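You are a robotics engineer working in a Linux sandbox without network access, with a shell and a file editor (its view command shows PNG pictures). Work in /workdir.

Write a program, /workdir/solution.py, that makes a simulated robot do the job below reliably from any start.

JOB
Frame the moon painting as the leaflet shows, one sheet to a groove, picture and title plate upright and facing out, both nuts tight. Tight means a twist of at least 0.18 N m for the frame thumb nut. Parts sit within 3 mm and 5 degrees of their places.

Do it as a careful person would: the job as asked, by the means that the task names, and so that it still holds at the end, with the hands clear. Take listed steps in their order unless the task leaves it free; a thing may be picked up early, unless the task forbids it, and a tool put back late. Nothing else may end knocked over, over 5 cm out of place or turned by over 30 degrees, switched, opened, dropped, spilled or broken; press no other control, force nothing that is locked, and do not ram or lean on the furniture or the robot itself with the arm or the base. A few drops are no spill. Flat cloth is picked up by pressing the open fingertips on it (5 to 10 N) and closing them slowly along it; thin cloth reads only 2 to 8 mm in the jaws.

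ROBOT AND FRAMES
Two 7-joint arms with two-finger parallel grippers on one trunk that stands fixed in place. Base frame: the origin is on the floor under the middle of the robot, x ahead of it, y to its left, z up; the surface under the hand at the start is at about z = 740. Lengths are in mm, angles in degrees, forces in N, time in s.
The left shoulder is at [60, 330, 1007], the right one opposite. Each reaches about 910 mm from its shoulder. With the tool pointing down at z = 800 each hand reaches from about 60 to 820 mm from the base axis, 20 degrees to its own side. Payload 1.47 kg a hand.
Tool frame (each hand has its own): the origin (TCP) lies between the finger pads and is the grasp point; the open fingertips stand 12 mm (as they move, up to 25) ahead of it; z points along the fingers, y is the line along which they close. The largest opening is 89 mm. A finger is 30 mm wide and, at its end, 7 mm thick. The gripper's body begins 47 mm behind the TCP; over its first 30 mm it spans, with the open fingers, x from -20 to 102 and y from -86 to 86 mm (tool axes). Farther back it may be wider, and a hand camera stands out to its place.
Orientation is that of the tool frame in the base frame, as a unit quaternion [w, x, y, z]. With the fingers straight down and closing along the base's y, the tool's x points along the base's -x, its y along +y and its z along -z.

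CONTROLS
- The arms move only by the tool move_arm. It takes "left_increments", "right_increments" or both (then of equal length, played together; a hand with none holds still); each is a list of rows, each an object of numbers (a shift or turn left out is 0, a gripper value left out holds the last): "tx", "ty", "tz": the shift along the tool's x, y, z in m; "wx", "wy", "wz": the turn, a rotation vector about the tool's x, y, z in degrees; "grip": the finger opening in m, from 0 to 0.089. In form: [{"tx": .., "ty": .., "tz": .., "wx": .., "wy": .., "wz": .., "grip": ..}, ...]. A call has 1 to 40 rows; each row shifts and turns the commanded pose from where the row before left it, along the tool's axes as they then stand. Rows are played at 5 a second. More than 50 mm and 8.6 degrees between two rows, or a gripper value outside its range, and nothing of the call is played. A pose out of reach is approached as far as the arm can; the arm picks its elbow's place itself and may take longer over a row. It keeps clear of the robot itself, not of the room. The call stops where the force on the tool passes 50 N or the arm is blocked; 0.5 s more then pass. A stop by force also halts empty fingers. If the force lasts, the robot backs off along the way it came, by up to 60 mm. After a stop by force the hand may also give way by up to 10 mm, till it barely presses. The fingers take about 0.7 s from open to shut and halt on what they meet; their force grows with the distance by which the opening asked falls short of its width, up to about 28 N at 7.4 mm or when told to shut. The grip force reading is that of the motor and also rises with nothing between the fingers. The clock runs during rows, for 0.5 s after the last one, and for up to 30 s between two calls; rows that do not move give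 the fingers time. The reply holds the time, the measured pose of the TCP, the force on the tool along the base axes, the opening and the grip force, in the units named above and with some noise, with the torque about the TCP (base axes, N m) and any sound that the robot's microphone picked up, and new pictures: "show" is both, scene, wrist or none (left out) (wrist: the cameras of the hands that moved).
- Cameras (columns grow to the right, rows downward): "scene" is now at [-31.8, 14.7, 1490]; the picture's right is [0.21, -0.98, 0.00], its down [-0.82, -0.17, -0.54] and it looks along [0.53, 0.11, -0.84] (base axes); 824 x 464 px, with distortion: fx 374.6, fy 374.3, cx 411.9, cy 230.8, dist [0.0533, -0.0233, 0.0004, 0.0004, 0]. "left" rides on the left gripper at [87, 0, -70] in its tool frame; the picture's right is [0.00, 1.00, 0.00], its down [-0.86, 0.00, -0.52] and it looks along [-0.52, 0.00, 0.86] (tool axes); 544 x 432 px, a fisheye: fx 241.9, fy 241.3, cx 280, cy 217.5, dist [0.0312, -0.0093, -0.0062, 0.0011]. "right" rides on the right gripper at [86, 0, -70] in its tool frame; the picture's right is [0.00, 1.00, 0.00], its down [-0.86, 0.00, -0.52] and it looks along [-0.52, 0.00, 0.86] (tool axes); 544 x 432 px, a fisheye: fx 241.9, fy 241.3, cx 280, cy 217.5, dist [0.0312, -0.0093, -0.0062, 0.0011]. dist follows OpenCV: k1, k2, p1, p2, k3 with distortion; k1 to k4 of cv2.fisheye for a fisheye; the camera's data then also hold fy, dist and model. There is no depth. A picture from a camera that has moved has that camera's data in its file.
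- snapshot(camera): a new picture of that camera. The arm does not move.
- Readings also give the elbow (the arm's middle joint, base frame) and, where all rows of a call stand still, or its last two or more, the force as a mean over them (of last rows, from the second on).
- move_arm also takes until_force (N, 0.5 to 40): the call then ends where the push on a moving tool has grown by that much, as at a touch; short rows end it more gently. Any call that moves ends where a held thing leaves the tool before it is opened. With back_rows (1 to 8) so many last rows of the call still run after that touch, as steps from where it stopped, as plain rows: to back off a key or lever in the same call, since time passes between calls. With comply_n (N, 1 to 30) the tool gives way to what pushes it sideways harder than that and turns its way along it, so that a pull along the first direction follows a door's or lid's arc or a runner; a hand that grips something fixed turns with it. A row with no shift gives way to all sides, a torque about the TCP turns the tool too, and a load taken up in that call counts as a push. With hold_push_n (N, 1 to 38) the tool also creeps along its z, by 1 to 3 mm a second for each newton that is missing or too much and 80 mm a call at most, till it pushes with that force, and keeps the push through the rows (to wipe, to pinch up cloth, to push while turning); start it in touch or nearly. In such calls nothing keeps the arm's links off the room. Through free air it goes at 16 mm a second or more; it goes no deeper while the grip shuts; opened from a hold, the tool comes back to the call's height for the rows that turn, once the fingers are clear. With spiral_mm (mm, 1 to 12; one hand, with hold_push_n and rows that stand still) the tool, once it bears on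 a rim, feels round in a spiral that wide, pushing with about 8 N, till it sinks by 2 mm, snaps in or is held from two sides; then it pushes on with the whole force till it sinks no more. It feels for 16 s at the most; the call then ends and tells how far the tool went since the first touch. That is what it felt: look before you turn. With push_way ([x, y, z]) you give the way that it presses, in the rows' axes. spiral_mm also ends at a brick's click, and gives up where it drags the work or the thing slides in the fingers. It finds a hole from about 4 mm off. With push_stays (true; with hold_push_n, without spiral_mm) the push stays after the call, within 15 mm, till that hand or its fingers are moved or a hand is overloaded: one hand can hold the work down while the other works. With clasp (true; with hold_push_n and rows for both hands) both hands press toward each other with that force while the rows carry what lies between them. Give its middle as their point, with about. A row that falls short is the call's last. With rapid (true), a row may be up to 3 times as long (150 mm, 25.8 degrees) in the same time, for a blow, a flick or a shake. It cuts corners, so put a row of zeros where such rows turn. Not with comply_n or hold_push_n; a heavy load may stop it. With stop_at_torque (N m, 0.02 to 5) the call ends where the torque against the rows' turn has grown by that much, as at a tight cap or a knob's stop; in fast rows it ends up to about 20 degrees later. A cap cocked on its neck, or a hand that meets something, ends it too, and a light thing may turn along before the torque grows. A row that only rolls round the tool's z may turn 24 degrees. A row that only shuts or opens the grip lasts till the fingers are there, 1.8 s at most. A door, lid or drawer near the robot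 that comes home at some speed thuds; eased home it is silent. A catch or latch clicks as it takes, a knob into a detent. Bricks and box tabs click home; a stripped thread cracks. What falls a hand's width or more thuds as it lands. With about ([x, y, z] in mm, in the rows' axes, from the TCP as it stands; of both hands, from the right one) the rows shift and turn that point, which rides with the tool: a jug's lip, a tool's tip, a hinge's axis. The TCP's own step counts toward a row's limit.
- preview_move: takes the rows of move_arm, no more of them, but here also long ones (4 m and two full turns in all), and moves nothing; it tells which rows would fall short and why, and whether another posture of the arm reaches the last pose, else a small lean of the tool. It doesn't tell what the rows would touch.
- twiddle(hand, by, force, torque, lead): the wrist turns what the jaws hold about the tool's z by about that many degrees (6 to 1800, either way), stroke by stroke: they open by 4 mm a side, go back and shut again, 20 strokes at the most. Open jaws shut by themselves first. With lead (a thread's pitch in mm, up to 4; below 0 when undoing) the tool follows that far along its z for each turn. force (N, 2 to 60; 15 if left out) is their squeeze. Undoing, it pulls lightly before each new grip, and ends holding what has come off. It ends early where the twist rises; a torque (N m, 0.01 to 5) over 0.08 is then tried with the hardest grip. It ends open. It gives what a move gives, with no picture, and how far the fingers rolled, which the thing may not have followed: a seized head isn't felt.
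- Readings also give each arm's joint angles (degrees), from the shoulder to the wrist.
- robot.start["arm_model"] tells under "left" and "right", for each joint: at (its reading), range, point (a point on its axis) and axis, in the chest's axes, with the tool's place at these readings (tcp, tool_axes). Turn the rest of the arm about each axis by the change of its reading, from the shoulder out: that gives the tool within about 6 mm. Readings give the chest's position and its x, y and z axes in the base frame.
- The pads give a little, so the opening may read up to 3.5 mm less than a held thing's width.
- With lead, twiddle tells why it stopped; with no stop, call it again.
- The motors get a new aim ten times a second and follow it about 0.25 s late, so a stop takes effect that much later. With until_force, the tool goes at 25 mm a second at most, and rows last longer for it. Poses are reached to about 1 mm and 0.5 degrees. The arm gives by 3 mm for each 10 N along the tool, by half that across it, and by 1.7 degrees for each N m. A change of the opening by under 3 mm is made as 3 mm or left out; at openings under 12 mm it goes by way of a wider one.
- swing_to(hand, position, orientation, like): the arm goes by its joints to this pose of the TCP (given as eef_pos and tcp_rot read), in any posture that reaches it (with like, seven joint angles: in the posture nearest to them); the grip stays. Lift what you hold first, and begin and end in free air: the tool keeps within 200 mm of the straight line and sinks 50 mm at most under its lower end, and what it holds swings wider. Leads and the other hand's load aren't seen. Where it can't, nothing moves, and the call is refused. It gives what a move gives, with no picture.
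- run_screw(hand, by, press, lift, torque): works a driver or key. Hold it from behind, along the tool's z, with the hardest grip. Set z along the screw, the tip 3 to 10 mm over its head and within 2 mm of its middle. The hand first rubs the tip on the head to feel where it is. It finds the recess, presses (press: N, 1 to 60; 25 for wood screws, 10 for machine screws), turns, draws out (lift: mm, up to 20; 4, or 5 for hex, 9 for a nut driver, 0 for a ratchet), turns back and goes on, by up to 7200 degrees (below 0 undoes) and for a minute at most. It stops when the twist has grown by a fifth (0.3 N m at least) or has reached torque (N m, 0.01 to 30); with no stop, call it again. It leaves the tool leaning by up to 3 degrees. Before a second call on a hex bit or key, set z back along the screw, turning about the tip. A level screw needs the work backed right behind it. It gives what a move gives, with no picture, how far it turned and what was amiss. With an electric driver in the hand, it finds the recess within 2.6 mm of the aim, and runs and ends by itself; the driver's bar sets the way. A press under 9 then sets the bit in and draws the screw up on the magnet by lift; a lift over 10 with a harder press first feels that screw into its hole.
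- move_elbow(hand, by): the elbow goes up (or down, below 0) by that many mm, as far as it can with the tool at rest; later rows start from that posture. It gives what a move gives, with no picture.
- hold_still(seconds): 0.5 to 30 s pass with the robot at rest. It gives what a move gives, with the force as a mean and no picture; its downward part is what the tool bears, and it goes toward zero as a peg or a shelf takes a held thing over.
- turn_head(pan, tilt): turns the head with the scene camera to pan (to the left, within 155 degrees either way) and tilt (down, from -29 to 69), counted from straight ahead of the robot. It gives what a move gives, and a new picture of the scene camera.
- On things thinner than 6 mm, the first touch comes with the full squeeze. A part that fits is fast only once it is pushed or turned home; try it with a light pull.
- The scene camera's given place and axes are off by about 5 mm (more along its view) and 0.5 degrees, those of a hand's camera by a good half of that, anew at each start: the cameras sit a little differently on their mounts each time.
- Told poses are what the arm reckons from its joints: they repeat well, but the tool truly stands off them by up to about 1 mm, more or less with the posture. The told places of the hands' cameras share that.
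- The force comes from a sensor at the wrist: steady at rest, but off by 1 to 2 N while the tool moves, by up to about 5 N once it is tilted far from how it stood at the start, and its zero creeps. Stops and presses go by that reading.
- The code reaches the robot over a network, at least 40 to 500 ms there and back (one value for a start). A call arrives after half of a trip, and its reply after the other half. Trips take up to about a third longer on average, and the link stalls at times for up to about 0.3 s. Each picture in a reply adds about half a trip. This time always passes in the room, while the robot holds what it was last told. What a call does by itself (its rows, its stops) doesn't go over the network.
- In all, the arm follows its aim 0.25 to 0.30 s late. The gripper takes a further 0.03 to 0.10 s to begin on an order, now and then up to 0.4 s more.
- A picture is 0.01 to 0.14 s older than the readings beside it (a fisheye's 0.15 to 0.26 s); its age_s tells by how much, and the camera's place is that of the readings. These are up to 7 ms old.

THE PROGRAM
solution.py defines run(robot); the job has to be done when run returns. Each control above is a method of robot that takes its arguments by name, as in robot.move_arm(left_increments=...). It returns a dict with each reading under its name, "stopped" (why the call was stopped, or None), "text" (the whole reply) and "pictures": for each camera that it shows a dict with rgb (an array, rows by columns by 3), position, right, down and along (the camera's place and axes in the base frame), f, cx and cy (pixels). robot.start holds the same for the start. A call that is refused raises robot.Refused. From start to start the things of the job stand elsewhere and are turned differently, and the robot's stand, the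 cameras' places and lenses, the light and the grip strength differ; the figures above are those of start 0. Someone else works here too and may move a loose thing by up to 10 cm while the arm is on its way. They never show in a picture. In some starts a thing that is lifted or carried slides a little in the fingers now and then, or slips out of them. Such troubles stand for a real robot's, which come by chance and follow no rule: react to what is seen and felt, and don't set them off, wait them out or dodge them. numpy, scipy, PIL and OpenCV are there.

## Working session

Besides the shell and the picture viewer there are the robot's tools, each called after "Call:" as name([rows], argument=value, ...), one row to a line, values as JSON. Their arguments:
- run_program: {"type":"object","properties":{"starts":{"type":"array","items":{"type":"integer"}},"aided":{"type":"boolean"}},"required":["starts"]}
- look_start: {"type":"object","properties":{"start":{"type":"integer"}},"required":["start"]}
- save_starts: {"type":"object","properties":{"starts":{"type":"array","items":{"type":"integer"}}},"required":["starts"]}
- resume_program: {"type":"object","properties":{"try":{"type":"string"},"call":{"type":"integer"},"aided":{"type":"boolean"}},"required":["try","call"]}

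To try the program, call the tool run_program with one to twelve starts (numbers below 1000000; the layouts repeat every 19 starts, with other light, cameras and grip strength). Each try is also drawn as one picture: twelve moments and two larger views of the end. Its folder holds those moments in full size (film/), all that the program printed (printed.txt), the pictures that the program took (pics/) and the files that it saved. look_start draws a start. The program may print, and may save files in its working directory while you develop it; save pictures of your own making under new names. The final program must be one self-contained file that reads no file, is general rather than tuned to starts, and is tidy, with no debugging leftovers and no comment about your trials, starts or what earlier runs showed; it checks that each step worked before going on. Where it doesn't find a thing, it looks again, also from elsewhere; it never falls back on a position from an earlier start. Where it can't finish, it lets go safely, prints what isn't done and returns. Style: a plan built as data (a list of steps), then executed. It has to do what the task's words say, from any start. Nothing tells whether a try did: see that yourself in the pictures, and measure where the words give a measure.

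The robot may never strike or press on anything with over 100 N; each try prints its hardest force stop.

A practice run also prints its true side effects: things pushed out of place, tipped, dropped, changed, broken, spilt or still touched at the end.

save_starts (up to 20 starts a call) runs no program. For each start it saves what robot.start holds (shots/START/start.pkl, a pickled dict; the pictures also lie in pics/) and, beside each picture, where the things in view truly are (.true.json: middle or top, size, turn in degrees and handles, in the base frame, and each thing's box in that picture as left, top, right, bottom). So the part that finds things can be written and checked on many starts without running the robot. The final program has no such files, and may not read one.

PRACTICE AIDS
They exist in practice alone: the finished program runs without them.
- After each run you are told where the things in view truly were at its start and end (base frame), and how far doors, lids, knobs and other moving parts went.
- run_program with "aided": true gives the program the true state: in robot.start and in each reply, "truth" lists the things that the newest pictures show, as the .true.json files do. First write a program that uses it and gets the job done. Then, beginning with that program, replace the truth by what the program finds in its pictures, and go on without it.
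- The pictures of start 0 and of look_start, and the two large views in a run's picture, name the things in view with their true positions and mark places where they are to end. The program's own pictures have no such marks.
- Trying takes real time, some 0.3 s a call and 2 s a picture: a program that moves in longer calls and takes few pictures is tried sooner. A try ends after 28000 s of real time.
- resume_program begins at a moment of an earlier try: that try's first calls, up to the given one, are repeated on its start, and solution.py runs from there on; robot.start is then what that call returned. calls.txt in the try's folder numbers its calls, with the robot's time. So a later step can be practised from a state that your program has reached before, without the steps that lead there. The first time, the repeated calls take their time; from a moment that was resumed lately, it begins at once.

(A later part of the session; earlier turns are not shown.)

```bash
cd /workdir && cat src/35_board* src/40_search* src/45_parts*
```

```text
# ---------------------------------------------------------------- finding the board

def find_board(views):
    """The board's rough pose: the rectangle that is least warm against the table round it. None if there is none."""
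    points = grid(np.arange(-100, 1000, 4), np.arange(-900, 1000, 4), [TABLE_HEIGHT - BOARD.low[2]])[:, :, 0]
    total, count = np.zeros((2, *points.shape[:2]), np.float32)
    for view in views:
        rgb = sample(view.rgb, view.project(points)) + 4.0
        seen = view.shows(points)
        total += seen * np.clip((rgb[..., 0] - rgb[..., 2]) / rgb.sum(2), -0.05, 0.25)
        count += seen
    patch = grid(np.arange(-400, 401, 4), np.arange(-460, 461, 4), [0])[:, :, 0]
    best = (0.04, None)
    for yaw in range(-30, 31):
        off = (np.abs(place(turn(Z, -yaw), patch)) - BOARD.half)[..., :2].max(2)
        rings = [np.float32((off * side > 2) & (off * side < 16)) for side in (1, -1)]
        (outside, seen_out), (inside, seen_in) = (
            [cv2.filter2D(np.float32(plan), -1, ring / ring.sum(), borderType=cv2.BORDER_CONSTANT)
             for plan in (total / np.maximum(count, 1), count > 0)] for ring in rings)
        score = (outside / (seen_out + 0.01) - inside / (seen_in + 0.01)) * np.minimum(seen_out, seen_in)
        where = np.unravel_index(score.argmax(), score.shape)
        if score[where] > best[0]:
            best = (score[where], level(*points[where], yaw))
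    return best[1]


def calibrate(views, board):
    """Fit the board, the foot and the mounts of the hand cameras to the views. Gives the two poses and the support."""
    mounts = list(dict.fromkeys(view.mount for view in views))
    first_view = 7 + 6 * len(mounts)

    def camera(x, number):
        view = views[number]
        own, slip = 7 + 6 * mounts.index(view.mount), first_view + 3 * number
        return shift(*x[slip:slip + 3]) @ view.camera @ nudge(x[own:own + 6])

    foot = board @ FOOT_ON_BOARD
    for reaches in ((14, 10, 6, 4), (8, 5, 3), (3, 2, 2)):
        standing = [FOOT.at(foot)] + [SHEET.at(board @ shift(*stand, 56)).grown(5) for stand in SHEET_STANDS]
        terms = []
        for number, view in enumerate(views):
            terms.append(Term(view, BOARD.edges, lambda x, n=number: inverse(camera(x, n)) @ board @ level(*x[:4]), standing))
            if reaches[0] < 10:
                terms.append(Term(view, FOOT.edges, lambda x, n=number: inverse(camera(x, n)) @ foot @ level(*x[4:6], x[2], x[6]),
                                  standing[1:]))
        fit = Fit(terms, [10, 10, 4, 2, 5, 5, 2] + [3, 3, 3, 0.4, 0.4, 0.4] * len(mounts) + [0.7] * 3 * len(views), reaches)
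        for number, mount in enumerate(mounts):
            mount.error = mount.error @ nudge(fit.x[7 + 6 * number:13 + 6 * number])
        board = board @ level(*fit.x[:4])
        foot = board @ FOOT_ON_BOARD if reaches[0] >= 10 else foot @ level(*fit.x[4:6], fit.x[2], fit.x[6])
    return board, foot, fit.support


# ---------------------------------------------------------------- searching for loose things by colour

def tints(view, board):
    """Each pixel's redness, yellowness and lightness, relative to the board's colour in this picture."""
    points = place(board, grid(np.arange(-150, 151, 10), np.arange(-390, 391, 10), [0]).reshape(-1, 3))
    logs = np.log(cv2.GaussianBlur(view.rgb.astype(np.float32), (0, 0), 0.6) + 6)
    seen = sample(logs, view.project(points[view.shows(points)]))
    if len(seen) < 20:
        seen = logs[view.valid > 0]
    warmth = seen[:, 0] - seen[:, 1]
    red, green, blue = np.moveaxis(logs - np.median(seen[warmth <= np.percentile(warmth, 60)], 0), 2, 0)
    return red - green, green - blue, green


def walnut(redness, yellowness, lightness):
    brown = ramp(redness, 0.06, 0.13) * ramp(redness - yellowness, -0.05, 0.01) * ramp(lightness, 0.25, 0.08)
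    return np.maximum(brown, ramp(lightness, -0.8, -1.2) * ramp(redness, 0.0, 0.08))


def brass(redness, yellowness, lightness):
    return np.maximum(ramp(yellowness - 1.5 * redness, 0.04, 0.2), 0.6 * ramp(lightness - redness, 0.4, 0.55))


def paper(redness, yellowness, lightness):
    return ramp(lightness, 0.05, 0.25) * ramp(redness + yellowness, 0.33, 0.24)


class Search:
    """Where a colour shows in the views. The known boxes are left out, and nothing can lie in a solid one."""

    def __init__(self, views, colour, board, known=(), solid=()):
        self.views, self.board, self.known, self.maps = views, board, [*known, *solid], []
        self.chance = np.random.default_rng(0)
        for view in views:
            clear = view.without(known)
            self.maps.append(np.dstack([colour(*tints(view, board)) * clear, clear]).astype(np.float32))

    def share(self, points):
        """For each point, the share of the views that show the colour there."""
        total = sum(sample(image, view.project(points)) for view, image in zip(self.views, self.maps))
        return total[..., 0] / (total[..., 1] + 0.3)

    def contrast(self, edges, poses, depth):
        """For each pose of a shape, how much more of the colour lies just inside its outline than outside."""
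        points, _, first, second = np.split(edges.rows, 4, axis=1)
        out = depth * unit(first + second)
        turns, centres = poses[:, :3, :3], poses[:, :3, 3]
        probes = np.float32(np.stack([points - out, points + out])[:, None] @ turns.transpose(0, 2, 1) + centres[:, None])
        total, count = np.zeros((2, len(poses)))
        for view, image in zip(self.views, self.maps):
            eyes = ((view.eye - centres)[:, None] @ turns)[:, 0]
            a, b = (eyes @ normal.T > (normal * points).sum(1) for normal in (first, second))
            i, j = np.nonzero(a != b)
            inside, outside = sample(image, view.project(probes[:, i, j]))
            weight = inside[:, 1] * (200 / np.linalg.norm(eyes, axis=1))[i]
            total += np.bincount(i, weight * (inside[:, 0] - outside[:, 0] - 0.3 * (1 - outside[:, 1])), len(poses))
            count += np.bincount(i, weight, len(poses))
        return total / (count + 0.25 * len(points))

    def climb(self, shape, poses, spread, depth):
        """The pose of most contrast that random steps from these lead to, with that contrast."""
        def merits(depth):
            overlap = -clearance(poses, [shape], self.known, 0) if self.known else 0
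            return self.contrast(shape.outline, poses, depth) - ramp(overlap, 4, 20)

        for scale in (1.0, 0.8, 0.6, 0.45, 0.3, 0.2, 0.15):
            poses = poses[np.repeat(np.argsort(-merits(max(depth * scale, 2.5)))[:int(3 + 22 * scale)], 16)]
            steps = self.chance.normal(0, scale, (len(poses), 6)) * spread * (np.arange(len(poses)) % 16 > 0)[:, None]
            poses = poses @ [nudge(step) for step in steps]
        scores = merits(2.5)
        return float(scores.max()), poses[scores.argmax()]

    def best_poses(self, shape, region, count):
        """Poses of a shape near the places in the region that are fullest of the colour, the best first."""
        half = shape.half
        cell, levers = 0.7 * min(half.min(), 6.0), np.sqrt(half @ half - half ** 2)
        points = place(region.T, grid(*[np.arange(a, b, cell) for a, b in zip(region.low, region.high)]))
        weights = ndimage.uniform_filter(self.share(points) ** 4, 3).astype(float).clip(0)
        for box in self.known:
            weights[weights > 0] *= box.gap(points[weights > 0]) > 5
        found = []
        while len(found) < count and weights.max() > 0.03:
            away = np.linalg.norm(points - points[np.unravel_index(weights.argmax(), weights.shape)], axis=-1)
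            near = away < half.max() + 10
            poses = np.tile(np.eye(4), (1500, 1, 1))
            poses[:, :3, 3] = self.chance.choice(points[near], 1500, p=weights[near] / weights[near].sum())
            poses[:, :3, :3] = Rotation.random(1500, self.chance).as_matrix()
            for up, resting in enumerate(np.split(poses[:600], 3)):
                yaws = Rotation.from_rotvec(self.chance.uniform(0, 6.3, (200, 1)) * Z).as_matrix()
                resting[:, :3, :3] = yaws @ np.roll(np.eye(3), 2 - up, 0)
                resting[:, 2, 3] = self.board[2, 3] + half[up]
            found.append(self.climb(shape, poses, np.r_[2 + half / 7, 290 / levers], min(0.6 * half.min(), 6.0)))
            weights[(shape.at(found[-1][1]).gap(points) < 12) | (away < 20)] = 0
        return sorted(found, key=lambda entry: -entry[0])


def find_leaflet(views, board):
    """The pose of the leaflet, which stands beyond the board. None if it is not seen."""
    search = Search(views, paper, board)
    places = grid(np.arange(170, 430, 20), np.arange(-300, 301, 30), [BOARD.low[2]], np.arange(-40, 41, 10)).reshape(-1, 4)
    score, T = search.climb(LEAFLET, board @ [level(*where) for where in places], vec(8, 12, 0, 0, 0, 4), 20)
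    return T if score > 0.15 else None


# ---------------------------------------------------------------- locating the parts

def locate(edges, T, views, blockers, spread, reaches=(8, 5, 3, 2, 2), pivot=None):
    """The pose near T that lays the edges on those of the views, and the fit.

    spread tells how far it may be off: shifts and turns in the pivot's frame, else in the room's axes.
    """
    pivot = pose(None, T[:3, 3]) if pivot is None else pivot
    rest, slips = inverse(pivot) @ T, len(views) > 1

    def in_view(number):
        seen = inverse(views[number].camera) @ pivot
        return lambda x: seen @ nudge(x[:6] + (np.r_[x[6 + 3 * number:9 + 3 * number], 0, 0, 0] if slips else 0)) @ rest

    terms = [Term(view, edges, in_view(number), blockers) for number, view in enumerate(views)]
    fit = Fit(terms, [*spread] + [0.5] * 3 * len(views) * slips, reaches)
    return pivot @ nudge(fit.x[:6]) @ rest, fit


def nearest_views(views, T, count):
    views = [view for view in views if view.shows(T[None, :3, 3])[0]]
    return sorted(views, key=lambda view: distance(view.camera, T))[:count]


def laid_flat(shape, T, board):
    """The pose next to T in which the shape lies on a face, on the board or on the table beside it."""
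    up = 2 if shape is NUT or shape is RAIL else int(np.abs(T[2, :3]).argmax())
    way = T[:3, up] * np.sign(T[2, up])
    flat = turn(unit(np.cross(way, Z)), np.degrees(np.arccos(min(way[2], 1.0)))) @ pose(T[:3, :3])
    on_board = (np.abs(BOARD.at(board).local(T[:3, 3]))[:2] < BOARD.high[:2]).all()
    return shift(T[0, 3], T[1, 3], board[2, 3] + shape.half[up] + (0 if on_board else BOARD.low[2])) @ flat


def pin_down(shape, rough, views, blockers, board):
    """The exact pose of a loose part and its support. It lies flat unless the views speak against that."""
    flat, fit = locate(shape.edges, laid_flat(shape, rough, board), views, blockers, (4, 4, 0.5, 0.2, 0.2, 8))
    best = (flat, fit.support, fit.support + 0.08)
    if fit.support < 0.85:
        if shape is NUT:
            starts = [pose(None, rough[:3, 3]) @ turn(Z, yaw) @ turn(Y, lean) for yaw in range(0, 360, 45) for lean in (25, 50, 75)]
        else:
            starts = [rough @ turn(axis, by) for axis, by in ((Z, 0), (Z, 30), (Z, -30), (Z, 90), (X, 10), (X, -10), (Y, 10), (Y, -10))]
        for start in starts:
            T, fit = locate(shape.edges, start, views, blockers, (4, 4, 4, 8, 8, 8), (6, 4, 3, 2, 2))
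            if fit.support > best[2]:
                best = (T, fit.support, fit.support)
    return best[:2]


def ribbing(views, T, face, blockers):
    """How strongly a face of a side (+1 or -1 along its x) is striped by grooves. None if it is not seen."""
    across = np.arange(-13, 13, 0.5)
    points = place(T, grid([12.5 * face], across, np.arange(-48, 49, 4))[0])
    wave = np.exp(2j * np.pi * across / (GROOVES[0] - GROOVES[1])) * np.hanning(len(across))
    strengths = []
    for view in views:
        pixels = view.project(points)
        seen = view.shows(points, blockers).all(0) & (face * unit(view.eye - points[0]) @ T[:3, 0] > 0.2)
        along = unit(np.gradient(pixels[0], axis=0))[:, ::-1] * (1, -1)
        seen &= np.abs(((pixels[-1] - pixels[0]) * along).sum(1)) > 14
        if seen.sum() > 5:
            shade = np.log(sample(view.rgb.mean(2, dtype=np.float32), pixels[:, seen]) + 8).mean(1)
            strengths.append(abs((shade - shade.mean()) @ wave) / np.abs(wave).sum())
    return float(np.mean(sorted(strengths)[-2:])) if strengths else None
```

```bash
cd /workdir && cat src/50_hand* src/55_grasps* src/60_scene*
```

```text
# ---------------------------------------------------------------- moving a hand

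DOWN = turn(Y, 180)                 # fingers down, the hand's camera toward the robot


class Trouble(Exception):
    """A step did not go as planned."""


class Slipped(Trouble):
    """The held thing has left the fingers."""


def pointing_down(x, y, z, yaw, pitch=0.0):
    """A pose of the tool. Pitch leans it over to its camera's side."""
    return level(x, y, z, yaw) @ turn(Y, -pitch) @ DOWN


def twist(T):
    """The yaw that a tool, or each of them, would have if it were set upright by the shortest way."""
    x, z = T[..., :3, 0], T[..., :3, 2]
    return heading(-x - x[..., 2:] / (1.000001 - z[..., 2:]) * z)


def lean(T):
    """The rotation vector that leans an upright tool over to this one."""
    return unit(np.cross(-Z, T[:3, 2])) * tilt(T @ DOWN)


def between(S, T, step=40.0, extra_twist=0.0):
    """Poses along the straight way from S to T, the last being T."""
    first, last = (np.r_[P[:3, 3], lean(P)] for P in (S, T))
    by = wrap(twist(T) - twist(S)) + extra_twist
    count = int(max(distance(S, T) / step, (abs(by) + np.linalg.norm(last[3:] - first[3:])) / 7.5)) + 1
    return [nudge(first + s * (last - first)) @ turn(Z, twist(S) + s * by) @ DOWN for s in np.arange(1, count + 1) / count]


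def rows_through(start, poses):
    rows = []
    for T in poses:
        step = inverse(start) @ T
        values = np.r_[step[:3, 3] / 1000, turn_vector(step)]
        rows.append({key: float(value) for key, value in zip(('tx', 'ty', 'tz', 'wx', 'wy', 'wz'), values)})
        start = T
    return rows


class Hand:
    """One arm with its gripper and camera."""

    ARM_LENGTH, WRIST_BEHIND, WRIST_OFFSET = 649.0, 247.0, 76.0

    def __init__(self, robot, name):
        self.robot, self.name, self.reply = robot, name, robot.start
        self.sign = 1 if name == 'left' else -1
        self.mount = Mount(self.pose, robot.start['pictures'][name])
        self.shoulder = vec(*robot.start['chest position']) + robot.start['arm_model'][name]['point'][0]
        self.rest = shift(*self.shoulder) @ pointing_down(220, 240 * self.sign, 90, 130 * self.sign)

    def reading(self, key):
        return np.array(self.reply[f'{self.name}_{key}'], float)

    @property
    def pose(self):
        w, x, y, z = self.reading('tcp_rot')
        return pose(Rotation.from_quat([x, y, z, w]).as_matrix(), self.reading('eef_pos'))

    @property
    def opening(self):
        return float(self.reading('opening'))

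    # What the arm can reach

    def spare_reach(self, T):
        """By how much the arm is longer than it needs to be for this pose, or for each of these."""
        T = np.asarray(T)
        way = T[..., :3, 2]
        to_wrist = T[..., :3, 3] - self.WRIST_BEHIND * way - self.shoulder
        across = unit(to_wrist - (to_wrist * way).sum(-1, keepdims=True) * way)
        return self.ARM_LENGTH - np.linalg.norm(to_wrist - self.WRIST_OFFSET * across, axis=-1)

    def within_reach(self, T, spare=15.0):
        """The pose, drawn toward the shoulder as far as need be."""
        inward = unit((self.shoulder - T[:3, 3]) * (1, 1, 0))
        poses = [shift(*inward * back) @ T for back in range(0, 500, 5)]
        return poses[int(np.argmax(self.spare_reach(poses) > spare))]

    def bearing(self, T):
        return heading(T[..., :3, 3] - self.shoulder)

    def roll(self, T):
        """About where the last joint stands at this pose, or at each of these."""
        return (self.sign * (twist(T) - self.bearing(T))) % 360 - 180

    def effort(self, poses):
        """How awkward each pose is for this arm; infinite where it is out of the question."""
        spare, roll, leaning = self.spare_reach(poses), np.abs(self.roll(poses)), tilt(poses @ DOWN)
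        effort = 3 * ramp(spare, 70, 10) - spare / 400 + 3 * ramp(roll, 110, 175) + (leaning / 25) ** 2
        return np.where((spare > 10) & (roll < 175) & (leaning < 53), effort, np.inf)

    def winding(self, S, T, roll=None):
        """The whole turn to add on the way from S to T so that the last joint stays in its range."""
        roll = self.roll(S) if roll is None else roll + wrap(self.roll(S) - roll)
        by = self.sign * (self.roll(T) - roll) + wrap(self.bearing(T) - self.bearing(S))
        return 360 * round((by - wrap(twist(T) - twist(S))) / 360)

    @property
    def last_joint(self):
        return self.reading('joint angles')[6]

    def reaches(self, *legs):
        """Whether the robot says that it can go along these lists of poses from where it is."""
        poses = [leg[i] for leg in legs for i in np.unique(np.linspace(len(leg) - 1, 0, 40 // len(legs)).astype(int))]
        try:
            reply = self.robot.preview_move(**{f'{self.name}_increments': rows_through(self.pose, poses)})
        except self.robot.Refused:
            return False
        return 'fall short' not in reply['text']

    def can_visit(self, stops):
        """Whether the arm can go to these poses one after the other."""
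        starts, rolls = [self.pose, *stops[:-1]], [self.last_joint] + [None] * len(stops)
        return self.reaches(*[between(S, T, 80, self.winding(S, T, roll)) for S, T, roll in zip(starts, stops, rolls)])

    # Moves

    def call(self, control, **arguments):
        """One call to the robot. Gives why it stopped, or ''."""
        try:
            self.reply = getattr(self.robot, control)(**arguments)
        except self.robot.Refused as refusal:
            raise Trouble(f'the {self.name} arm refused a move: {refusal}') from None
        stopped = self.reply['stopped'] or ''
        if 'left the tool' in stopped:
            raise Slipped(f'it slipped out of the {self.name} hand')
        return stopped

    def play(self, rows, **options):
        return self.call('move_arm', **{f'{self.name}_increments': rows}, **options)

    def look(self):
        self.play([{}], show='wrist')
        return View(self.reply['pictures'][self.name], self.mount, self.opening)

    def grip(self, opening):
        self.play([{'grip': opening / 1000}, {}])

    def follow(self, poses, **options):
        """Pass through the poses. True if a touch (until_force) ended the move."""
        for first in range(0, len(poses), 40):
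            part = poses[first:first + 40]
            stopped = self.play(rows_through(self.pose, part), **options)
            if 'as much as was asked' in stopped:
                return True
            if stopped or distance(self.pose, part[-1]) > 6 or angle(self.pose, part[-1]) > 3:
                raise Trouble(f'the {self.name} hand did not get to its pose {stopped}'.strip())
        return False

    def move(self, T, step=40.0):
        self.follow(between(self.pose, T, step))

    def settle(self, T):
        """Go exactly to a pose nearby. The arm falls short along its last way, so that way is straight down."""
        for _ in range(3):
            self.follow(between(self.pose, raised(T, 8), 15) + [raised(T, 4), T])
            if offset(self.pose, T) < 0.4 and angle(self.pose, T) < 0.25:
                break

    def touch(self, T, force, step=2.5):
        """Go toward T until something pushes back with the force. True if it did."""
        return self.follow(between(self.pose, T, step), until_force=force)

    def ways(self, goal, boxes, obstacles, passed):
        """Clear ways to the goal for the boxes on the tool: up, across and down.

        On a long way across they also keep clear of the passed boxes.
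        """
        start = self.pose
        ends = clearance([start, goal], boxes, obstacles)
        lowest, extra = max(start[2, 3], goal[2, 3]), self.winding(start, goal, self.last_joint)
        far = np.hypot(*(goal - start)[:2, 3]) > 40 or angle(start, goal) > 20 or extra
        for room, slant in itertools.product((25, 14, 6), (0, 0.7)):
            for rise in range(0, 300, 20):
                up, down = (self.within_reach(shift(*(lowest + rise - T[2, 3]) * (Z - slant * T[:3, 2] * (1, 1, 0))) @ T, 6)
                            for T in (start, goal))
                checks = ((between(start, up, 10), obstacles, min(ends[0] - 1, room)),
                          (between(up, down, 15, extra), obstacles + passed * bool(far), room if far else min(*ends - 1, room)),
                          (between(down, goal, 10), obstacles, min(ends[1] - 1, room)))
                if all(clearance(poses, boxes, others).min() >= need for poses, others, need in checks):
                    yield between(start, up, 20), between(up, down, 35, extra), between(down, goal, 20)
                    break

    def travel(self, goal, obstacles, passed=(), load=()):
        """Go to the goal clear of the obstacles. False, with no move made, if there is no way."""
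        for legs in self.ways(goal, gripper_boxes(self.opening) + list(load), obstacles, list(passed)):
            if self.reaches(*legs):
                self.follow([T for leg in legs for T in leg])
                return True
        return False


# ---------------------------------------------------------------- ways to hold the parts

class Grasp:
    """The tool's pose in a part's frame, the part's width there and the opening to come with."""

    def __init__(self, T, width, opening, pitch, cost):
        self.T, self.width, self.opening, self.pitch, self.cost = T, width, opening, pitch, cost


def grasps(shape, widths, heights, pitches, bites, gaps=(12, 5)):
    """All grasps across the widths (by yaw) whose fingertips pass a point of the shape's axis by a bite.

    Of the heights, bites and gaps the first are the best.
    """
    found, ranked = [], (enumerate(options) for options in (heights, bites, gaps))
    for (yaw, width), pitch, (i, height), (j, bite), (k, gap) in itertools.product(widths.items(), pitches, *ranked):
        T = pointing_down(0, 0, height, yaw, pitch) @ shift(z=bite - tip_reach(width))
        if clearance([T], GRIPPER_BODY, [shape])[0] > 6:
            cost = 0.7 * i + 0.7 * j + k + 1.5 * (width < max(widths.values()))
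            found.append(Grasp(T, width, width + 2 * gap, pitch, cost))
    return found


GRASPS = {SIDE: grasps(SIDE, {0: 36, 180: 36, 90: 25, 270: 25}, (34, 16, -2), range(-120, 121, 15), (8, 0)),
          SHEET: grasps(SHEET, {90: 2, 270: 2}, (52.5,), range(-30, 31, 10), (12,), (13,)),
          RAIL: grasps(RAIL, {90: 40, 270: 40}, (0,), range(-20, 21, 10), (4.5, 2, 0)),
          NUT: grasps(NUT, dict.fromkeys(range(0, 360, 15), 26), (0,), range(-45, 46, 15), (4.5, 1.5, -1.5), (10, 5)),
          PLATE: grasps(PLATE, {0: 60}, (18.8,), (30, 35), (15,), (10,))}


STANDOFF = 65.0                     # the TCP's height over a part when the hand stops to look at it


def lowest(shape, T):
    return (T[..., 2, :3] @ shape.outline.points.T).min(-1) + T[..., 2, 3]


def highest(shape, T):
    return (T[..., 2, :3] @ shape.outline.points.T).max(-1) + T[..., 2, 3]


def backed_off(T, by):
    """The tool, or each of them, drawn back upward in the plane of its fingers."""
    T = T.copy()
    T[..., :3, 3] += unit(Z - T[..., 2:3, 1] * T[..., :3, 1]) * np.asarray(by)[..., None]
    return T


class Move:
    """A part to be taken by a hand in a grasp and put at a goal, after hovering over it."""

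    def __init__(self, part, hand, grasp, goal, hover):
        self.part, self.hand, self.grasp, self.goal, self.hover = part, hand, grasp, goal, hover

    @property
    def pick(self):
        return self.part.pose @ self.grasp.T

    @property
    def standoff(self):
        """How far above the grasp the hand stops to look at the part."""
        return highest(self.part.shape, self.part.pose) - self.pick[2, 3] + STANDOFF

    @property
    def stops(self):
        over, end = backed_off(self.pick, self.standoff), self.goal @ self.grasp.T
        return [over, self.pick, raised(end, self.hover), end]


# ---------------------------------------------------------------- what is where

class Missed(Trouble):
    """A part is not where it was thought to be."""


class Part:
    def __init__(self, name, shape, T):
        self.name, self.shape, self.pose = name, shape, T
        self.seat = None            # its pose on the foot, once it is fitted
        self.sure = True            # whether it has been seen well enough to be taken

    @property
    def box(self):
        return self.shape.at(self.pose)


LOOSE = (('rail', RAIL, walnut, 1, Box((-200, -440, 0), (200, 440, 20))),
         ('side', SIDE, walnut, 2, Box((-200, -440, 0), (300, 440, 62))),
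         ('nut', NUT, brass, 2, Box((-200, -440, -8), (200, 440, 16))))


class Scene:
    """The poses of the board, the leaflet, the foot and the parts."""

    def __init__(self, board):
        self.board, self.foot, self.leaflet, self.parts = board, board @ FOOT_ON_BOARD, None, []

    def free(self, name):
        return [part for part in self.parts if part.name == name and part.seat is None]

    def move_foot(self, T):
        self.foot = T
        for part in self.parts:
            if part.seat is not None:
                part.pose = T @ part.seat

    def grounds(self):
        return [BOARD.at(self.board), Box((-600, -1000, -200), (600, 1000, BOARD.low[2]), self.board)]

    def behind_leaflet(self):
        return [] if self.leaflet is None else [Box(LEAFLET.low, LEAFLET.high + 60 * X, self.leaflet @ LEAFLET.T)]

    def things(self, but=None):
        """Boxes round all that stands on the board."""
        return ([box.at(self.board) for box in FIXTURES] + [box.at(self.foot) for box in (FOOT, *RODS)]
                + [part.box for part in self.parts if part is not but])

    def blockers(self, but=None):
        """Boxes round what may hide a part."""
        return [BOARD.at(self.board)] + self.things(but)

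    def obstacles(self, but=None):
        standing = [part.box.grown(4) for part in self.parts if part is not but and part.shape is SHEET and part.seat is None]
        return self.things(but) + standing + self.behind_leaflet()

    def airspace(self):
        """The room over the board in which a loose part may turn up."""
        return [Box(BOARD.low, BOARD.high + 108 * Z, self.board)]

    # Finding the parts

    def find_standing(self, views):
        """Enter the sheets and the plate, which wait in their stands."""
        for name, stand in zip(('backing board', 'painting', 'mount', 'pane'), SHEET_STANDS):
            self.parts.append(Part(name, SHEET, self.board @ shift(*stand, STAND_FLOOR + SHEET.high[2])))
        self.parts.append(Part('plate', PLATE, self.board @ shift(*PLATE_STAND, STAND_FLOOR + PLATE.high[2])))
        for part in self.parts:
            part.pose, support = self.in_stand(part, nearest_views(views, part.pose, 8))

    def in_stand(self, part, views):
        """The pose of a sheet or the plate that leans in its stand, and the support."""
        base = part.pose @ shift(z=part.shape.low[2])
        T, fit = locate(part.shape.edges, part.pose, views, self.blockers(part), (0.6, 2, 0.5, 0.1, 3, 0.5), pivot=base)
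        return T, fit.support

    def find_loose(self, views):
        """Enter the rail, the sides and the nuts that are not yet fitted. Gives the names of those not found."""
        missing = []
        self.parts = [part for part in self.parts if part.seat is not None or part.shape in (SHEET, PLATE)]
        for name, shape, colour, count, region in LOOSE:
            count -= sum(part.name == name for part in self.parts)
            if count > 0:
                found = self.candidates(shape, colour, views, region.at(self.board), count)
                self.parts += [Part(name, shape, T) for T in found]
                missing += [name] * (count - len(found))
        for part in self.parts:
            if part.seat is None and part.shape in (SIDE, RAIL, NUT):
                self.orient(part, views)
                part.sure &= tilt(part.pose) < 3 and BOARD.at(self.board).gap(part.pose[:3, 3] - part.shape.high[2] * Z - 5 * Z) < -2
        return missing

    def candidates(self, shape, colour, views, region, count):
        """The poses of up to count things of a shape in the region."""
        search = Search(views, colour, self.board, [box.grown(2) for box in self.things()], self.behind_leaflet())
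        tried, rated = [], []
        for contrast, rough in search.best_poses(shape, region, count + 4):
            if contrast > 0.2 and all(shape.at(T).gap(rough[:3, 3]) > 6 for T in tried) and sum(merit > 1.3 for merit, _ in rated) < count:
                T, support = pin_down(shape, rough, nearest_views(views, rough, 6), self.blockers(), self.board)
                tried.append(T)
                rated.append((support + search.contrast(shape.outline, T[None], 2.5)[0], T))
        return [T for merit, T in sorted(rated, key=lambda entry: -entry[0])[:count] if merit > 0.9]

    def orient(self, part, views, keep_ends=False):
        """Turn a part's frame so that its z is its top, and a side's x points out of the grooved face."""
        top, outward = part.pose[:3, 2], part.pose[:3, 3] - self.board[:3, 3]
        if not keep_ends and (top[2] if abs(top[2]) > 0.2 else top @ outward) < 0:
            part.pose = part.pose @ turn(X, 180)
        if part.shape is SIDE:
            ahead, behind = (ribbing(views, part.pose, face, self.blockers(part)) for face in (1, -1))
            part.sure = ahead is not None or behind is not None
            if (0.04 if ahead is None else ahead) < (0.04 if behind is None else behind):
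                part.pose = part.pose @ turn(Z, 180)

    def foot_in(self, views, hiding):
        """The pose in which the views show the foot. hiding are boxes round what a hand puts in the way."""
        blockers = [part.box for part in self.parts if part.seat is not None] + hiding
        T = levelled(self.foot, self.board[2, 3])
        for searched in (False, True):
            if searched:
                places = grid(np.arange(-100, 101, 10), np.arange(-100, 101, 10), [0], np.arange(-30, 31, 10))
                poses = levelled(self.foot, self.board[2, 3]) @ [level(*where) for where in places.reshape(-1, 4)]
                T = Search(views, walnut, self.board, hiding).climb(FOOT, poses, vec(5, 5, 0, 0, 0, 3), 8)[1]
            for reaches in ((12, 8, 5, 3), (5, 3, 2, 2))[not searched:]:
                T, fit = locate(FRAME_EDGES, T, views, blockers, (3, 3, 1.5, 0.2, 0.2, 2), reaches)
            if fit.support > 0.7:
                return T
        raise Missed('the foot is not where it was')

    def anchored(self, view, hiding):
        """The view, shifted so that it shows the foot where it is known to be."""
        view.told = self.foot @ inverse(self.foot_in([view], hiding)) @ view.told
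        return view
```

```bash
cd /workdir && cat src/70_job* src/80_steps* src/90_plan*
```

```text
# ---------------------------------------------------------------- the worker

# Poses over the board from which the left hand looks at it: x, y, z, yaw, pitch. The right hand's are mirrored.
SURVEY = ((-30, 270, 270, 70, 0), (110, 240, 280, 165, 0), (10, 120, 240, 265, 0), (-70, 60, 250, 180, -20),
          (-70, -10, 260, 95, 20), (110, -10, 280, 30, 0))
# How a part may have slid in the fingers: along the tool's x and z, and about its y.
SLIDES = ((0, 0, 0), (0, 5, 0), (0, 0, 6), (0, 0, -6), (5, 0, 0), (-5, 0, 0), (0, 6, 12), (0, 6, -12))


class Worker:
    """Finds the parts, takes them and puts them down."""

    def __init__(self, robot):
        self.robot, self.hands = robot, [Hand(robot, 'left'), Hand(robot, 'right')]
        self.scene, self.views = None, []
        self.move, self.held = None, None       # the move in hand, and its part's pose in the tool's frame
        self.origin = None                      # where that part was taken

    # Getting about

    def load(self, hand):
        return [self.move.part.shape.at(self.held)] if self.held is not None and self.move.hand is hand else []

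    def other(self, hand):
        return self.hands[hand is self.hands[0]]

    def bulk(self, hand):
        """Boxes round a hand and what it holds."""
        return [box.at(hand.pose) for box in gripper_boxes(hand.opening) + self.load(hand)]

    def travel(self, hand, goal):
        """Bring a hand to a pose, the other one out of its way. False if there is no way."""
        self.park(self.other(hand))
        return self.go(hand, goal)

    def go(self, hand, goal):
        if self.scene is None:
            return hand.travel(goal, [Box((-2000, -2000, 0), (2000, 2000, TABLE_HEIGHT + 180))])
        obstacles = self.scene.obstacles(None if self.held is None else self.move.part) + self.scene.grounds()
        return hand.travel(goal, obstacles + self.bulk(self.other(hand)), self.scene.airspace(), self.load(hand))

    def park(self, hand):
        if distance(hand.pose, hand.rest) > 30 and not self.go(hand, hand.rest):
            hand.move(hand.within_reach(shift(z=max(hand.rest[2, 3] - hand.pose[2, 3], 0)) @ hand.pose))
            hand.call('swing_to', hand=hand.name, position=list(hand.rest[:3, 3]), orientation=quaternion(hand.rest))

    # Looking

    def look_round(self, board, offset=0.0):
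        """Views of the board from both hands' cameras."""
        views = []
        for hand in self.hands:
            for x, y, z, yaw, pitch in SURVEY:
                goal = board @ pointing_down(x - offset, y * hand.sign, z + offset, (yaw + offset) * hand.sign, pitch)
                if self.travel(hand, hand.within_reach(goal)):
                    if hand.opening < 80:
                        hand.grip(89)
                    views.append(hand.look())
        return views

    def survey(self):
        """Find the board and all that is on it."""
        for hand in self.hands:
            self.park(hand)
        for pan, tilt_down in ((12, 54), (-15, 54), (40, 54), (12, 40)):
            overview = View(self.robot.turn_head(pan=pan, tilt=tilt_down)['pictures']['scene'])
            board = find_board([overview])
            if board is not None:
                self.views = self.look_round(board)
                board, foot, support = calibrate(self.views, find_board([overview, *self.views]))
                if support > 0.65:
                    break
        else:
            raise Trouble('the board with the foot is not to be seen')
        self.scene = Scene(board)
        self.scene.move_foot(foot)
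        self.scene.leaflet = find_leaflet([overview, *self.views], board)
        self.scene.find_standing(self.views)
        self.find_loose()

    def find_loose(self):
        for offset in (25, 50, None):
            missing = self.scene.find_loose(self.views)
            if not missing:
                return
            if offset:
                self.views += self.look_round(self.scene.board, offset)
        raise Trouble(f'not found: {", ".join(missing)}')

    def look_again(self):
        self.views = self.look_round(self.scene.board)
        self.scene.move_foot(self.scene.foot_in(self.views, []))
        self.find_loose()

    def inspect(self, part):
        """Look at a part from close by and from several sides, for its exact pose."""
        scene, views = self.scene, []
        x, y, top = *part.pose[:2, 3], highest(part.shape, part.pose)
        for yaw in heading(part.pose[:3, int(abs(part.pose[2, 0]) > 0.7)]) + vec(0, 180, 90, 270):
            poses = np.array([pointing_down(x, y, top + height, yaw, pitch) @ shift(x=back)
                              for height in (60, 100, 140) for pitch in (0, 20, -20) for back in (0, -60)])
            extra = np.array([distance(T, part.pose) / 40 for T in poses])
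            extra[clearance(poses, gripper_boxes(89), scene.obstacles()) < 20] = np.inf
            options = sorted(((cost, n, hand) for hand in self.hands for n, cost in enumerate(hand.effort(poses) + extra) if cost < np.inf),
                             key=lambda option: option[0])
            for _, n, hand in options[:4]:
                if self.travel(hand, poses[n]):
                    hand.grip(89)
                    views.append(hand.look())
                    break
        colour = next(colour for name, _, colour, _, _ in LOOSE if name == part.name)
        scene.parts.remove(part)
        found = scene.candidates(part.shape, colour, views, centred(70, 70, 40).at(pose(None, part.pose[:3, 3])), 1)
        scene.parts.append(part)
        if not found:
            raise Missed(f'the {part.name} is not where it was')
        part.pose = found[0] @ turn(X, 180 * (found[0][:3, 2] @ part.pose[:3, 2] < 0))
        scene.orient(part, views, keep_ends=part.shape is SIDE)
        part.sure = True

    def sight(self, part, view):
        """Correct the pose of a part that is about to be taken."""
        scene = self.scene
        if part.shape in (SHEET, PLATE):
            T, support = scene.in_stand(part, [view])
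            part.pose = T
            return
        flat = tilt(part.pose) < 3
        spread = (3, 3, 0.7, 0.1, 0.1, 4) if flat else (1.5, 1.5, 1.5, 2, 2, 2)
        T, fit = locate(part.shape.edges, part.pose, [view], scene.blockers(part), spread, (10, 7, 4, 3, 2, 2))
        if fit.support < 0.5 or fit.count < 15:
            raise Missed(f'the {part.name} is not where it was')
        part.pose = T

    def sight_held(self, views):
        """Correct the held part's pose in the fingers. The first view is that of the hand that holds it."""
        tool, shape = views[0].tool, self.move.part.shape
        pivot, hiding = tool @ shift(z=15), [*views[0].blockers, *self.scene.blockers(self.move.part)]
        best = (0.0, None)
        for x, z, by in SLIDES:
            start = pivot @ nudge((x, 0, z, 0, by, 0)) @ inverse(pivot) @ tool @ self.held
            T, fit = locate(shape.edges, start, views, hiding, (2, 0.6, 1.5, 0.2, 1.5, 0.2), (10, 7, 4, 3, 2, 2), pivot)
            if fit.support > best[0] + 0.05:
                best = (fit.support, T)
            if best[0] > 0.7:
                break
        if best[0] > 0.4:
            self.held = inverse(tool) @ best[1]

    def watch(self, T):
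        """Bring the free hand to where its camera faces the frame and looks at T. False if that cannot be done."""
        hand, poses, costs = self.other(self.move.hand), [], []
        for aside, pitch, away in itertools.product(range(0, 61, 15), (15, 25, 35), (220, 260, 300)):
            tool = pointing_down(0, 0, 0, heading(self.scene.foot[:3, 0]) - hand.sign * aside, pitch)
            poses.append(shift(*T[:3, 3] - place(tool @ hand.mount.told, away * Z)) @ tool)
            costs.append(aside / 30 + away / 80)
        costs = hand.effort(np.array(poses)) + costs
        crowd = [box.at(shift(z=-down)) for box in self.bulk(self.move.hand) for down in (0, 100)] + self.scene.obstacles()
        costs[clearance(poses, gripper_boxes(89), crowd, 40) < 35] = np.inf
        if any(self.go(hand, poses[n]) for n in np.argsort(costs)[:10] if costs[n] < np.inf):
            hand.grip(89)
            return True
        return False

    # Choosing how to take a part

    def room(self, tools, part, opening, heights):
        """For each pose, the gripper's least gap to other things up to a height over it; none if it meets the ground."""
        boxes, obstacles = gripper_boxes(opening), self.scene.obstacles(part)
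        room = 30.0 * (clearance(tools, boxes, self.scene.grounds(), 2.0) > 1.2)
        for share in np.linspace(0, 1, 6):
            if (still := room > 0).any():
                room[still] = np.minimum(room[still], clearance(backed_off(tools, share * heights)[still], boxes, obstacles, 15.0))
        return room

    def pick_costs(self, part, poses, grasp):
        """For each hand, what it costs to grip the part so at each of these poses; infinite where it cannot."""
        tools = poses @ grasp.T
        standoffs = highest(part.shape, poses) + STANDOFF - tools[:, 2, 3]
        costs = np.array([np.maximum(hand.effort(tools), hand.effort(backed_off(tools, standoffs))) for hand in self.hands])
        if (within := costs.min(0) < np.inf).any():
            room = self.room(tools[within], part, grasp.opening, standoffs[within])
            costs[:, within] += np.where(room > 3, 4 * ramp(room, 12, 3), np.inf)
        return costs + grasp.cost + 3 * np.abs(tools[:, 2, 1])

    def choose(self, parts, goals, hover, release=0.0, steepest=180, goal_costs=0.0):
        """The easiest move of one of the parts to one of the goals. None if there is none."""
        options = []
        for part, grasp in ((part, grasp) for part in parts for grasp in GRASPS[part.shape] if abs(grasp.pitch) <= steepest):
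            for hand, cost in zip(self.hands, self.pick_costs(part, part.pose[None], grasp)[:, 0]):
                if cost < np.inf:
                    ends = goals @ grasp.T
                    costs = cost + goal_costs + np.maximum(hand.effort(ends), hand.effort(raised(ends, hover)))
                    options += [(costs[n], Move(part, hand, grasp, goals[n], hover)) for n in np.argsort(costs)[:12] if costs[n] < np.inf]
        options.sort(key=lambda option: option[0])
        clear = (move for _, move in options
                 if self.room(raised(move.goal @ move.grasp.T, release)[None], move.part, move.grasp.width + 14, 60) > 4)
        return next((move for move in itertools.islice(clear, 40) if move.hand.can_visit(move.stops)), None)

    # Taking and letting go

    def take(self, move):
        """Grip the part and lift it."""
        part, hand, grasp = move.part, move.hand, move.grasp
        self.move = move
        if abs(hand.opening - grasp.opening) > 3 and hand.pose[2, 3] > self.scene.board[2, 3] + 200:
            hand.grip(grasp.opening)
        if not self.travel(hand, backed_off(move.pick, move.standoff)):
            raise Trouble(f'there is no way to the {part.name}')
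        hand.grip(grasp.opening)
        self.sight(part, hand.look())
        hand.settle(backed_off(self.upright(move), move.standoff - 25))
        if hand.touch(self.upright(move), 5, 4) and distance(hand.pose, self.upright(move)) > 3:
            raise Missed(f'the fingers met something on their way to the {part.name}')
        self.sight(part, hand.look())
        if distance(hand.pose, self.upright(move)) > 5:
            raise Missed(f'the {part.name} has moved')
        if distance(hand.pose, self.upright(move)) > 1.2:
            hand.touch(self.upright(move), 5)
        off = inverse(hand.pose) @ self.upright(move)
        hand.grip(0)
        if not grasp.width - min(3.5, grasp.width / 2) < hand.opening < grasp.width + 2.5:
            raise Missed(f'the fingers did not close on the {part.name}')
        self.held = nudge(np.r_[off[:3, 3], turn_vector(off)] * (1, 0, 1, 0, 1, 0)) @ inverse(grasp.T)
        self.origin = hand.pose @ self.held
        hand.move(raised(hand.pose, 30), 8)

    def upright(self, move):
        """Where the tool is to grip. A sheet or the plate is taken as if it stood straight in its stand."""
        part = move.part
        if part.shape in (SHEET, PLATE):
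            base = part.pose @ shift(z=part.shape.low[2])
            return levelled(base) @ shift(z=part.shape.high[2]) @ move.grasp.T
        return move.pick

    def let_go(self, gap=7.0):
        """Open the fingers and draw them up, clear of the part."""
        hand, part = self.move.hand, self.move.part
        part.pose, self.held = hand.pose @ self.held, None
        hand.grip(min(self.move.grasp.width + 2 * gap, 89))
        hand.move(hand.within_reach(backed_off(hand.pose, highest(part.shape, part.pose) - hand.pose[2, 3] + 60), 3), 12)

    def recover(self):
        """After a part was missed or lost: get the hand out and look for everything anew."""
        if self.move is not None:
            hand, self.held = self.move.hand, None
            if hand.opening < self.move.grasp.opening - 3:
                hand.grip(self.move.grasp.opening)
            hand.move(hand.within_reach(backed_off(hand.pose, max(self.scene.board[2, 3] + 200 - hand.pose[2, 3], 0)), 3), 15)
        self.look_again()

    # Setting right a part that cannot be fitted as it lies

    def resting_goals(self, part, postures):
        """Goals on free spots of the board in each of the postures and any yaw, and their costs."""
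        scene, goals, rooms = self.scene, [], []
        spots = place(scene.board, grid(np.arange(-130, 131, 20), np.arange(-370, 371, 20), [0]).reshape(-1, 3))
        for posture, yaw in itertools.product(postures, range(0, 360, 30)):
            poses = np.tile(level(0, 0, -lowest(part.shape, posture), yaw) @ posture, (len(spots), 1, 1))
            corners = place(poses[0], part.shape.outline.points) + spots[:, None]
            poses[:, :3, 3] += spots
            room = clearance(poses, [part.shape], scene.obstacles(part), 70.0)
            room *= (np.abs(BOARD.at(scene.board).local(corners))[..., :2] < BOARD.high[:2] - 8).all((1, 2))
            for _ in range(6):
                if room.max() > 15:
                    goals.append(poses[room.argmax()])
                    rooms.append(room.max())
                    room[np.linalg.norm(spots - spots[room.argmax()], axis=1) < 70] = 0
        goals = np.reshape(goals, (-1, 4, 4))
        rested = np.array([laid_flat(part.shape, T, scene.board) for T in goals]).reshape(-1, 4, 4)
        onward = [self.pick_costs(part, rested, grasp).min(0) for grasp in GRASPS[part.shape] if abs(grasp.pitch) <= 45 and grasp.cost < 2.3]
        return goals, 2 * ramp(np.array(rooms), 70, 15) + np.min(onward, axis=0)

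    def set_right(self, part):
        """Put the part on a free spot: upright if that can be done, else in a way that is better to get at."""
        goals, costs = self.resting_goals(part, [np.eye(4)])
        move = self.choose([part], goals, 30, steepest=50, goal_costs=costs)
        if move is None and part.shape is NUT:
            goals, costs = self.resting_goals(part, [turn(Y, 30) @ turn(Z, yaw) for yaw in range(0, 360, 45)])
            move = self.choose([part], goals, 30, goal_costs=costs)
        if move is None and part.shape is SIDE:
            goals, costs = self.resting_goals(part, [turn(Y, 90) @ turn(Z, yaw) for yaw in range(0, 360, 90)])
            move = self.choose([part], goals, 30, goal_costs=costs)
        if move is None:
            raise Trouble(f'the {part.name} cannot be taken where it lies')
        self.take(move)
        self.put_down(move.goal)
        part.sure = False

    def put_down(self, goal):
        hand = self.move.hand
        self.carry(raised(goal, 30))
        self.sight_held([hand.look()])
        hand.settle(raised(goal, 12) @ inverse(self.held))
        hand.touch(raised(hand.pose, -18), 3, 2)
        self.let_go()

    def finish(self):
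        """Put back what is still held, and take the hands away."""
        try:
            if self.held is not None:
                self.put_down(self.origin)
            for hand in self.hands:
                self.park(hand)
        except Trouble as trouble:
            print(f'The hands could not be cleared: {trouble}.')

    def carry(self, goal):
        if not self.travel(self.move.hand, goal @ inverse(self.held)):
            raise Trouble(f'there is no way to carry the {self.move.part.name}')


# ---------------------------------------------------------------- the steps

RETRIES = ((0, 0), (0, 0), (0, 1.2), (0, -1.2), (0.8, 0), (-0.8, 0))     # shifts of the aim from one try to the next


class Insert:
    """A step: lower a part onto its seat on the foot.

    hover is the height over the seat at which it is lined up, and release that at which it is let go.
    """

    def __init__(self, title, name, seat, hover, release=0.0, turns=(0,)):
        self.title, self.name, self.seat, self.hover, self.release, self.turns = title, name, seat, hover, release, turns

    def carry_out(self, worker):
        for _ in range(8):
            try:
                if self.attempt(worker):
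                    return
            except (Missed, Slipped) as trouble:
                print(f'{self.title}: {trouble}; looking again')
                worker.recover()
        raise Trouble('too many attempts')

    def attempt(self, worker):
        scene = worker.scene
        parts = scene.free(self.name)
        for part in parts:
            if not part.sure:
                worker.inspect(part)
        goals = np.array([scene.foot @ self.seat @ turn(Z, yaw) for yaw in self.turns])
        steepest = {NUT: 30, SIDE: 45}.get(parts[0].shape, 90)
        move = worker.choose(parts, goals, self.hover, self.release + 10 * (parts[0].shape is SHEET), steepest)
        if move is None:
            if parts[0].shape in (SHEET, PLATE):
                raise Trouble(f'the {self.name} is out of reach')
            worker.set_right(parts[0])
            return False
        seat = inverse(scene.foot) @ move.goal
        worker.take(move)
        worker.carry(raised(move.goal, self.hover))
        watched = move.part.shape in (SHEET, SIDE) and worker.watch(raised(move.goal, self.hover - 40))
        for x, y in RETRIES:
            self.line_up(worker, seat, watched)
            if self.lower(worker, shift(x, y) @ seat):
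                break
        else:
            raise Trouble(f'the {self.name} does not go in')
        worker.let_go(6 if move.part.shape is SHEET else 7)
        move.part.seat = seat
        scene.move_foot(scene.foot)
        self.check(worker, watched)
        return True

    def check(self, worker, watched):
        scene, hand, part = worker.scene, worker.move.hand, worker.move.part
        views = [hand.look()]
        if watched:
            views.append(worker.other(hand).look())
        locate(part.shape.edges, part.pose, views[:1], scene.blockers(part), (2, 2, 2, 1, 1, 1))

    def line_up(self, worker, seat, watched):
        """Bring the held part over its seat, by pictures that show both."""
        scene, hand = worker.scene, worker.move.hand
        for tried in range(4):
            wanted = raised(scene.foot @ seat, self.hover) @ inverse(worker.held)
            if tried and distance(hand.pose, wanted) < 2 and angle(hand.pose, wanted) < 1:
                return
            if self.height(worker, seat) < self.hover - 3:
                hand.move(raised(hand.pose, self.hover - self.height(worker, seat)), 8)
            hand.settle(wanted)
            views = [hand.look()]
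            scene.move_foot(scene.foot_in(views, [box.at(hand.pose) for box in worker.load(hand)]))
            if watched:
                views.append(scene.anchored(worker.other(hand).look(), worker.bulk(hand)))
            worker.sight_held(views)

    def height(self, worker, seat):
        """How far the held part is above its seat."""
        return (worker.move.hand.pose @ worker.held - worker.scene.foot @ seat)[2, 3]

    def lower(self, worker, seat):
        """Lower the held part to where it can be let go. False if it is stopped before that."""
        hand, shape, release = worker.move.hand, worker.move.part.shape, self.release
        goal, force = worker.scene.foot @ seat @ inverse(worker.held), 3.5
        if shape is SHEET:
            tips = min(box.at(inverse(worker.held)).skin(50)[:, 2].min() for box in finger_boxes(14))
            release = SHEET.high[2] - tips + 2
        for _ in range(4):
            heights = np.arange(release - 2.5 * (shape is not SHEET), self.height(worker, seat), 3)[::-1]
            hand.follow([raised(goal, height) for height in heights], until_force=force)
            height = self.height(worker, seat)
            if height - release < 2.5:
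                return True
            if shape in (SHEET, PLATE) or force > 8:
                break
            if (hand.pose @ worker.held)[2, 3] + shape.low[2] > worker.scene.foot[2, 3] + ROD_TOP - 14:
                hand.play([{}] * 3, hold_push_n=6, spiral_mm=2.5, push_way=list(-hand.pose[2, :3]))
                found = hand.pose @ worker.held - goal @ worker.held
                goal = shift(*0.6 * found[:2, 3]) @ goal
            else:
                force = 10
        return False


class Tighten:
    """A step: screw down the nut that sits on a rod."""

    def __init__(self, title, seat):
        self.title, self.seat = title, seat

    def carry_out(self, worker):
        scene = worker.scene
        nut = min((part for part in scene.parts if part.seat is not None), key=lambda part: distance(part.seat, self.seat))
        height = 6.0
        for _ in range(8):
            poses = np.array([scene.foot @ self.seat @ pointing_down(0, 0, height + 20.5, yaw) for yaw in range(0, 360, 15)])
            costs = np.array([hand.effort(raised(poses, 35)) + np.abs(hand.roll(poses)) / 90 for hand in worker.hands])
            number, yaw = np.unravel_index(costs.argmin(), costs.shape)
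            hand, goal = worker.hands[number], poses[yaw]
            if not worker.travel(hand, raised(goal, 35)):
                raise Trouble('the nut is out of reach')
            hand.grip(44)
            hand.settle(raised(goal, 25))
            T, fit = locate(NUT.edges, raised(nut.pose, height), [hand.look()], [], (2, 2, 1, 0.1, 0.1, 1))
            goal[:2, 3] = T[:2, 3]
            hand.follow([raised(goal, height) for height in range(21, -1, -3)], until_force=5)
            stopped = hand.call('twiddle', hand=hand.name, by=1300, force=15, torque=0.25, lead=1.0)
            height = max(height + hand.pose[2, 3] - goal[2, 3], 0)
            log('twiddle', hand.reply['text'].split('\n')[0], stopped, round(height, 1))
            hand.grip(44)
            hand.move(raised(hand.pose, 35))
            if 'rose to the torque' in stopped:
                break
        locate(NUT.edges, nut.pose, [hand.look()], [], (2, 2, 2, 0.1, 0.1, 1))


# ---------------------------------------------------------------- the plan

SIDE_TOP = FLOOR + 112
NUT_SEATS = [shift(FRAME_X, y, SIDE_TOP + 14 + 7) for y in (ROD_Y, -ROD_Y)]

PLAN = [
    Insert('left side', 'side', level(FRAME_X, POCKET_Y, FLOOR + 56, -90), hover=145),
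    Insert('right side', 'side', level(FRAME_X, -POCKET_Y, FLOOR + 56, 90), hover=145),
    *[Insert(name, name, shift(FRAME_X + x, 0, FOOT_TOP + 52.5), hover=115, release=14)
      for name, x in zip(('backing board', 'painting', 'mount', 'pane'), GROOVES)],
    Insert('top rail', 'rail', shift(FRAME_X, 0, SIDE_TOP + 7), hover=33, turns=(0, 180)),
    Insert('left nut', 'nut', NUT_SEATS[0], hover=22, release=6, turns=range(0, 360, 15)),
    Tighten('left nut tight', NUT_SEATS[0]),
    Insert('right nut', 'nut', NUT_SEATS[1], hover=22, release=6, turns=range(0, 360, 15)),
    Tighten('right nut tight', NUT_SEATS[1]),
    Insert('title plate', 'plate', shift(SLOT_X, 0, FLOOR + 11), hover=16),
]


def run(robot):
    worker, done = Worker(robot), 0
    try:
        worker.survey()
        for step in PLAN:
            step.carry_out(worker)
            done += 1
    except Trouble as trouble:
        print(f'Stopped: {trouble}. Not done: {", ".join(step.title for step in PLAN[done:])}.')
    worker.finish()
```

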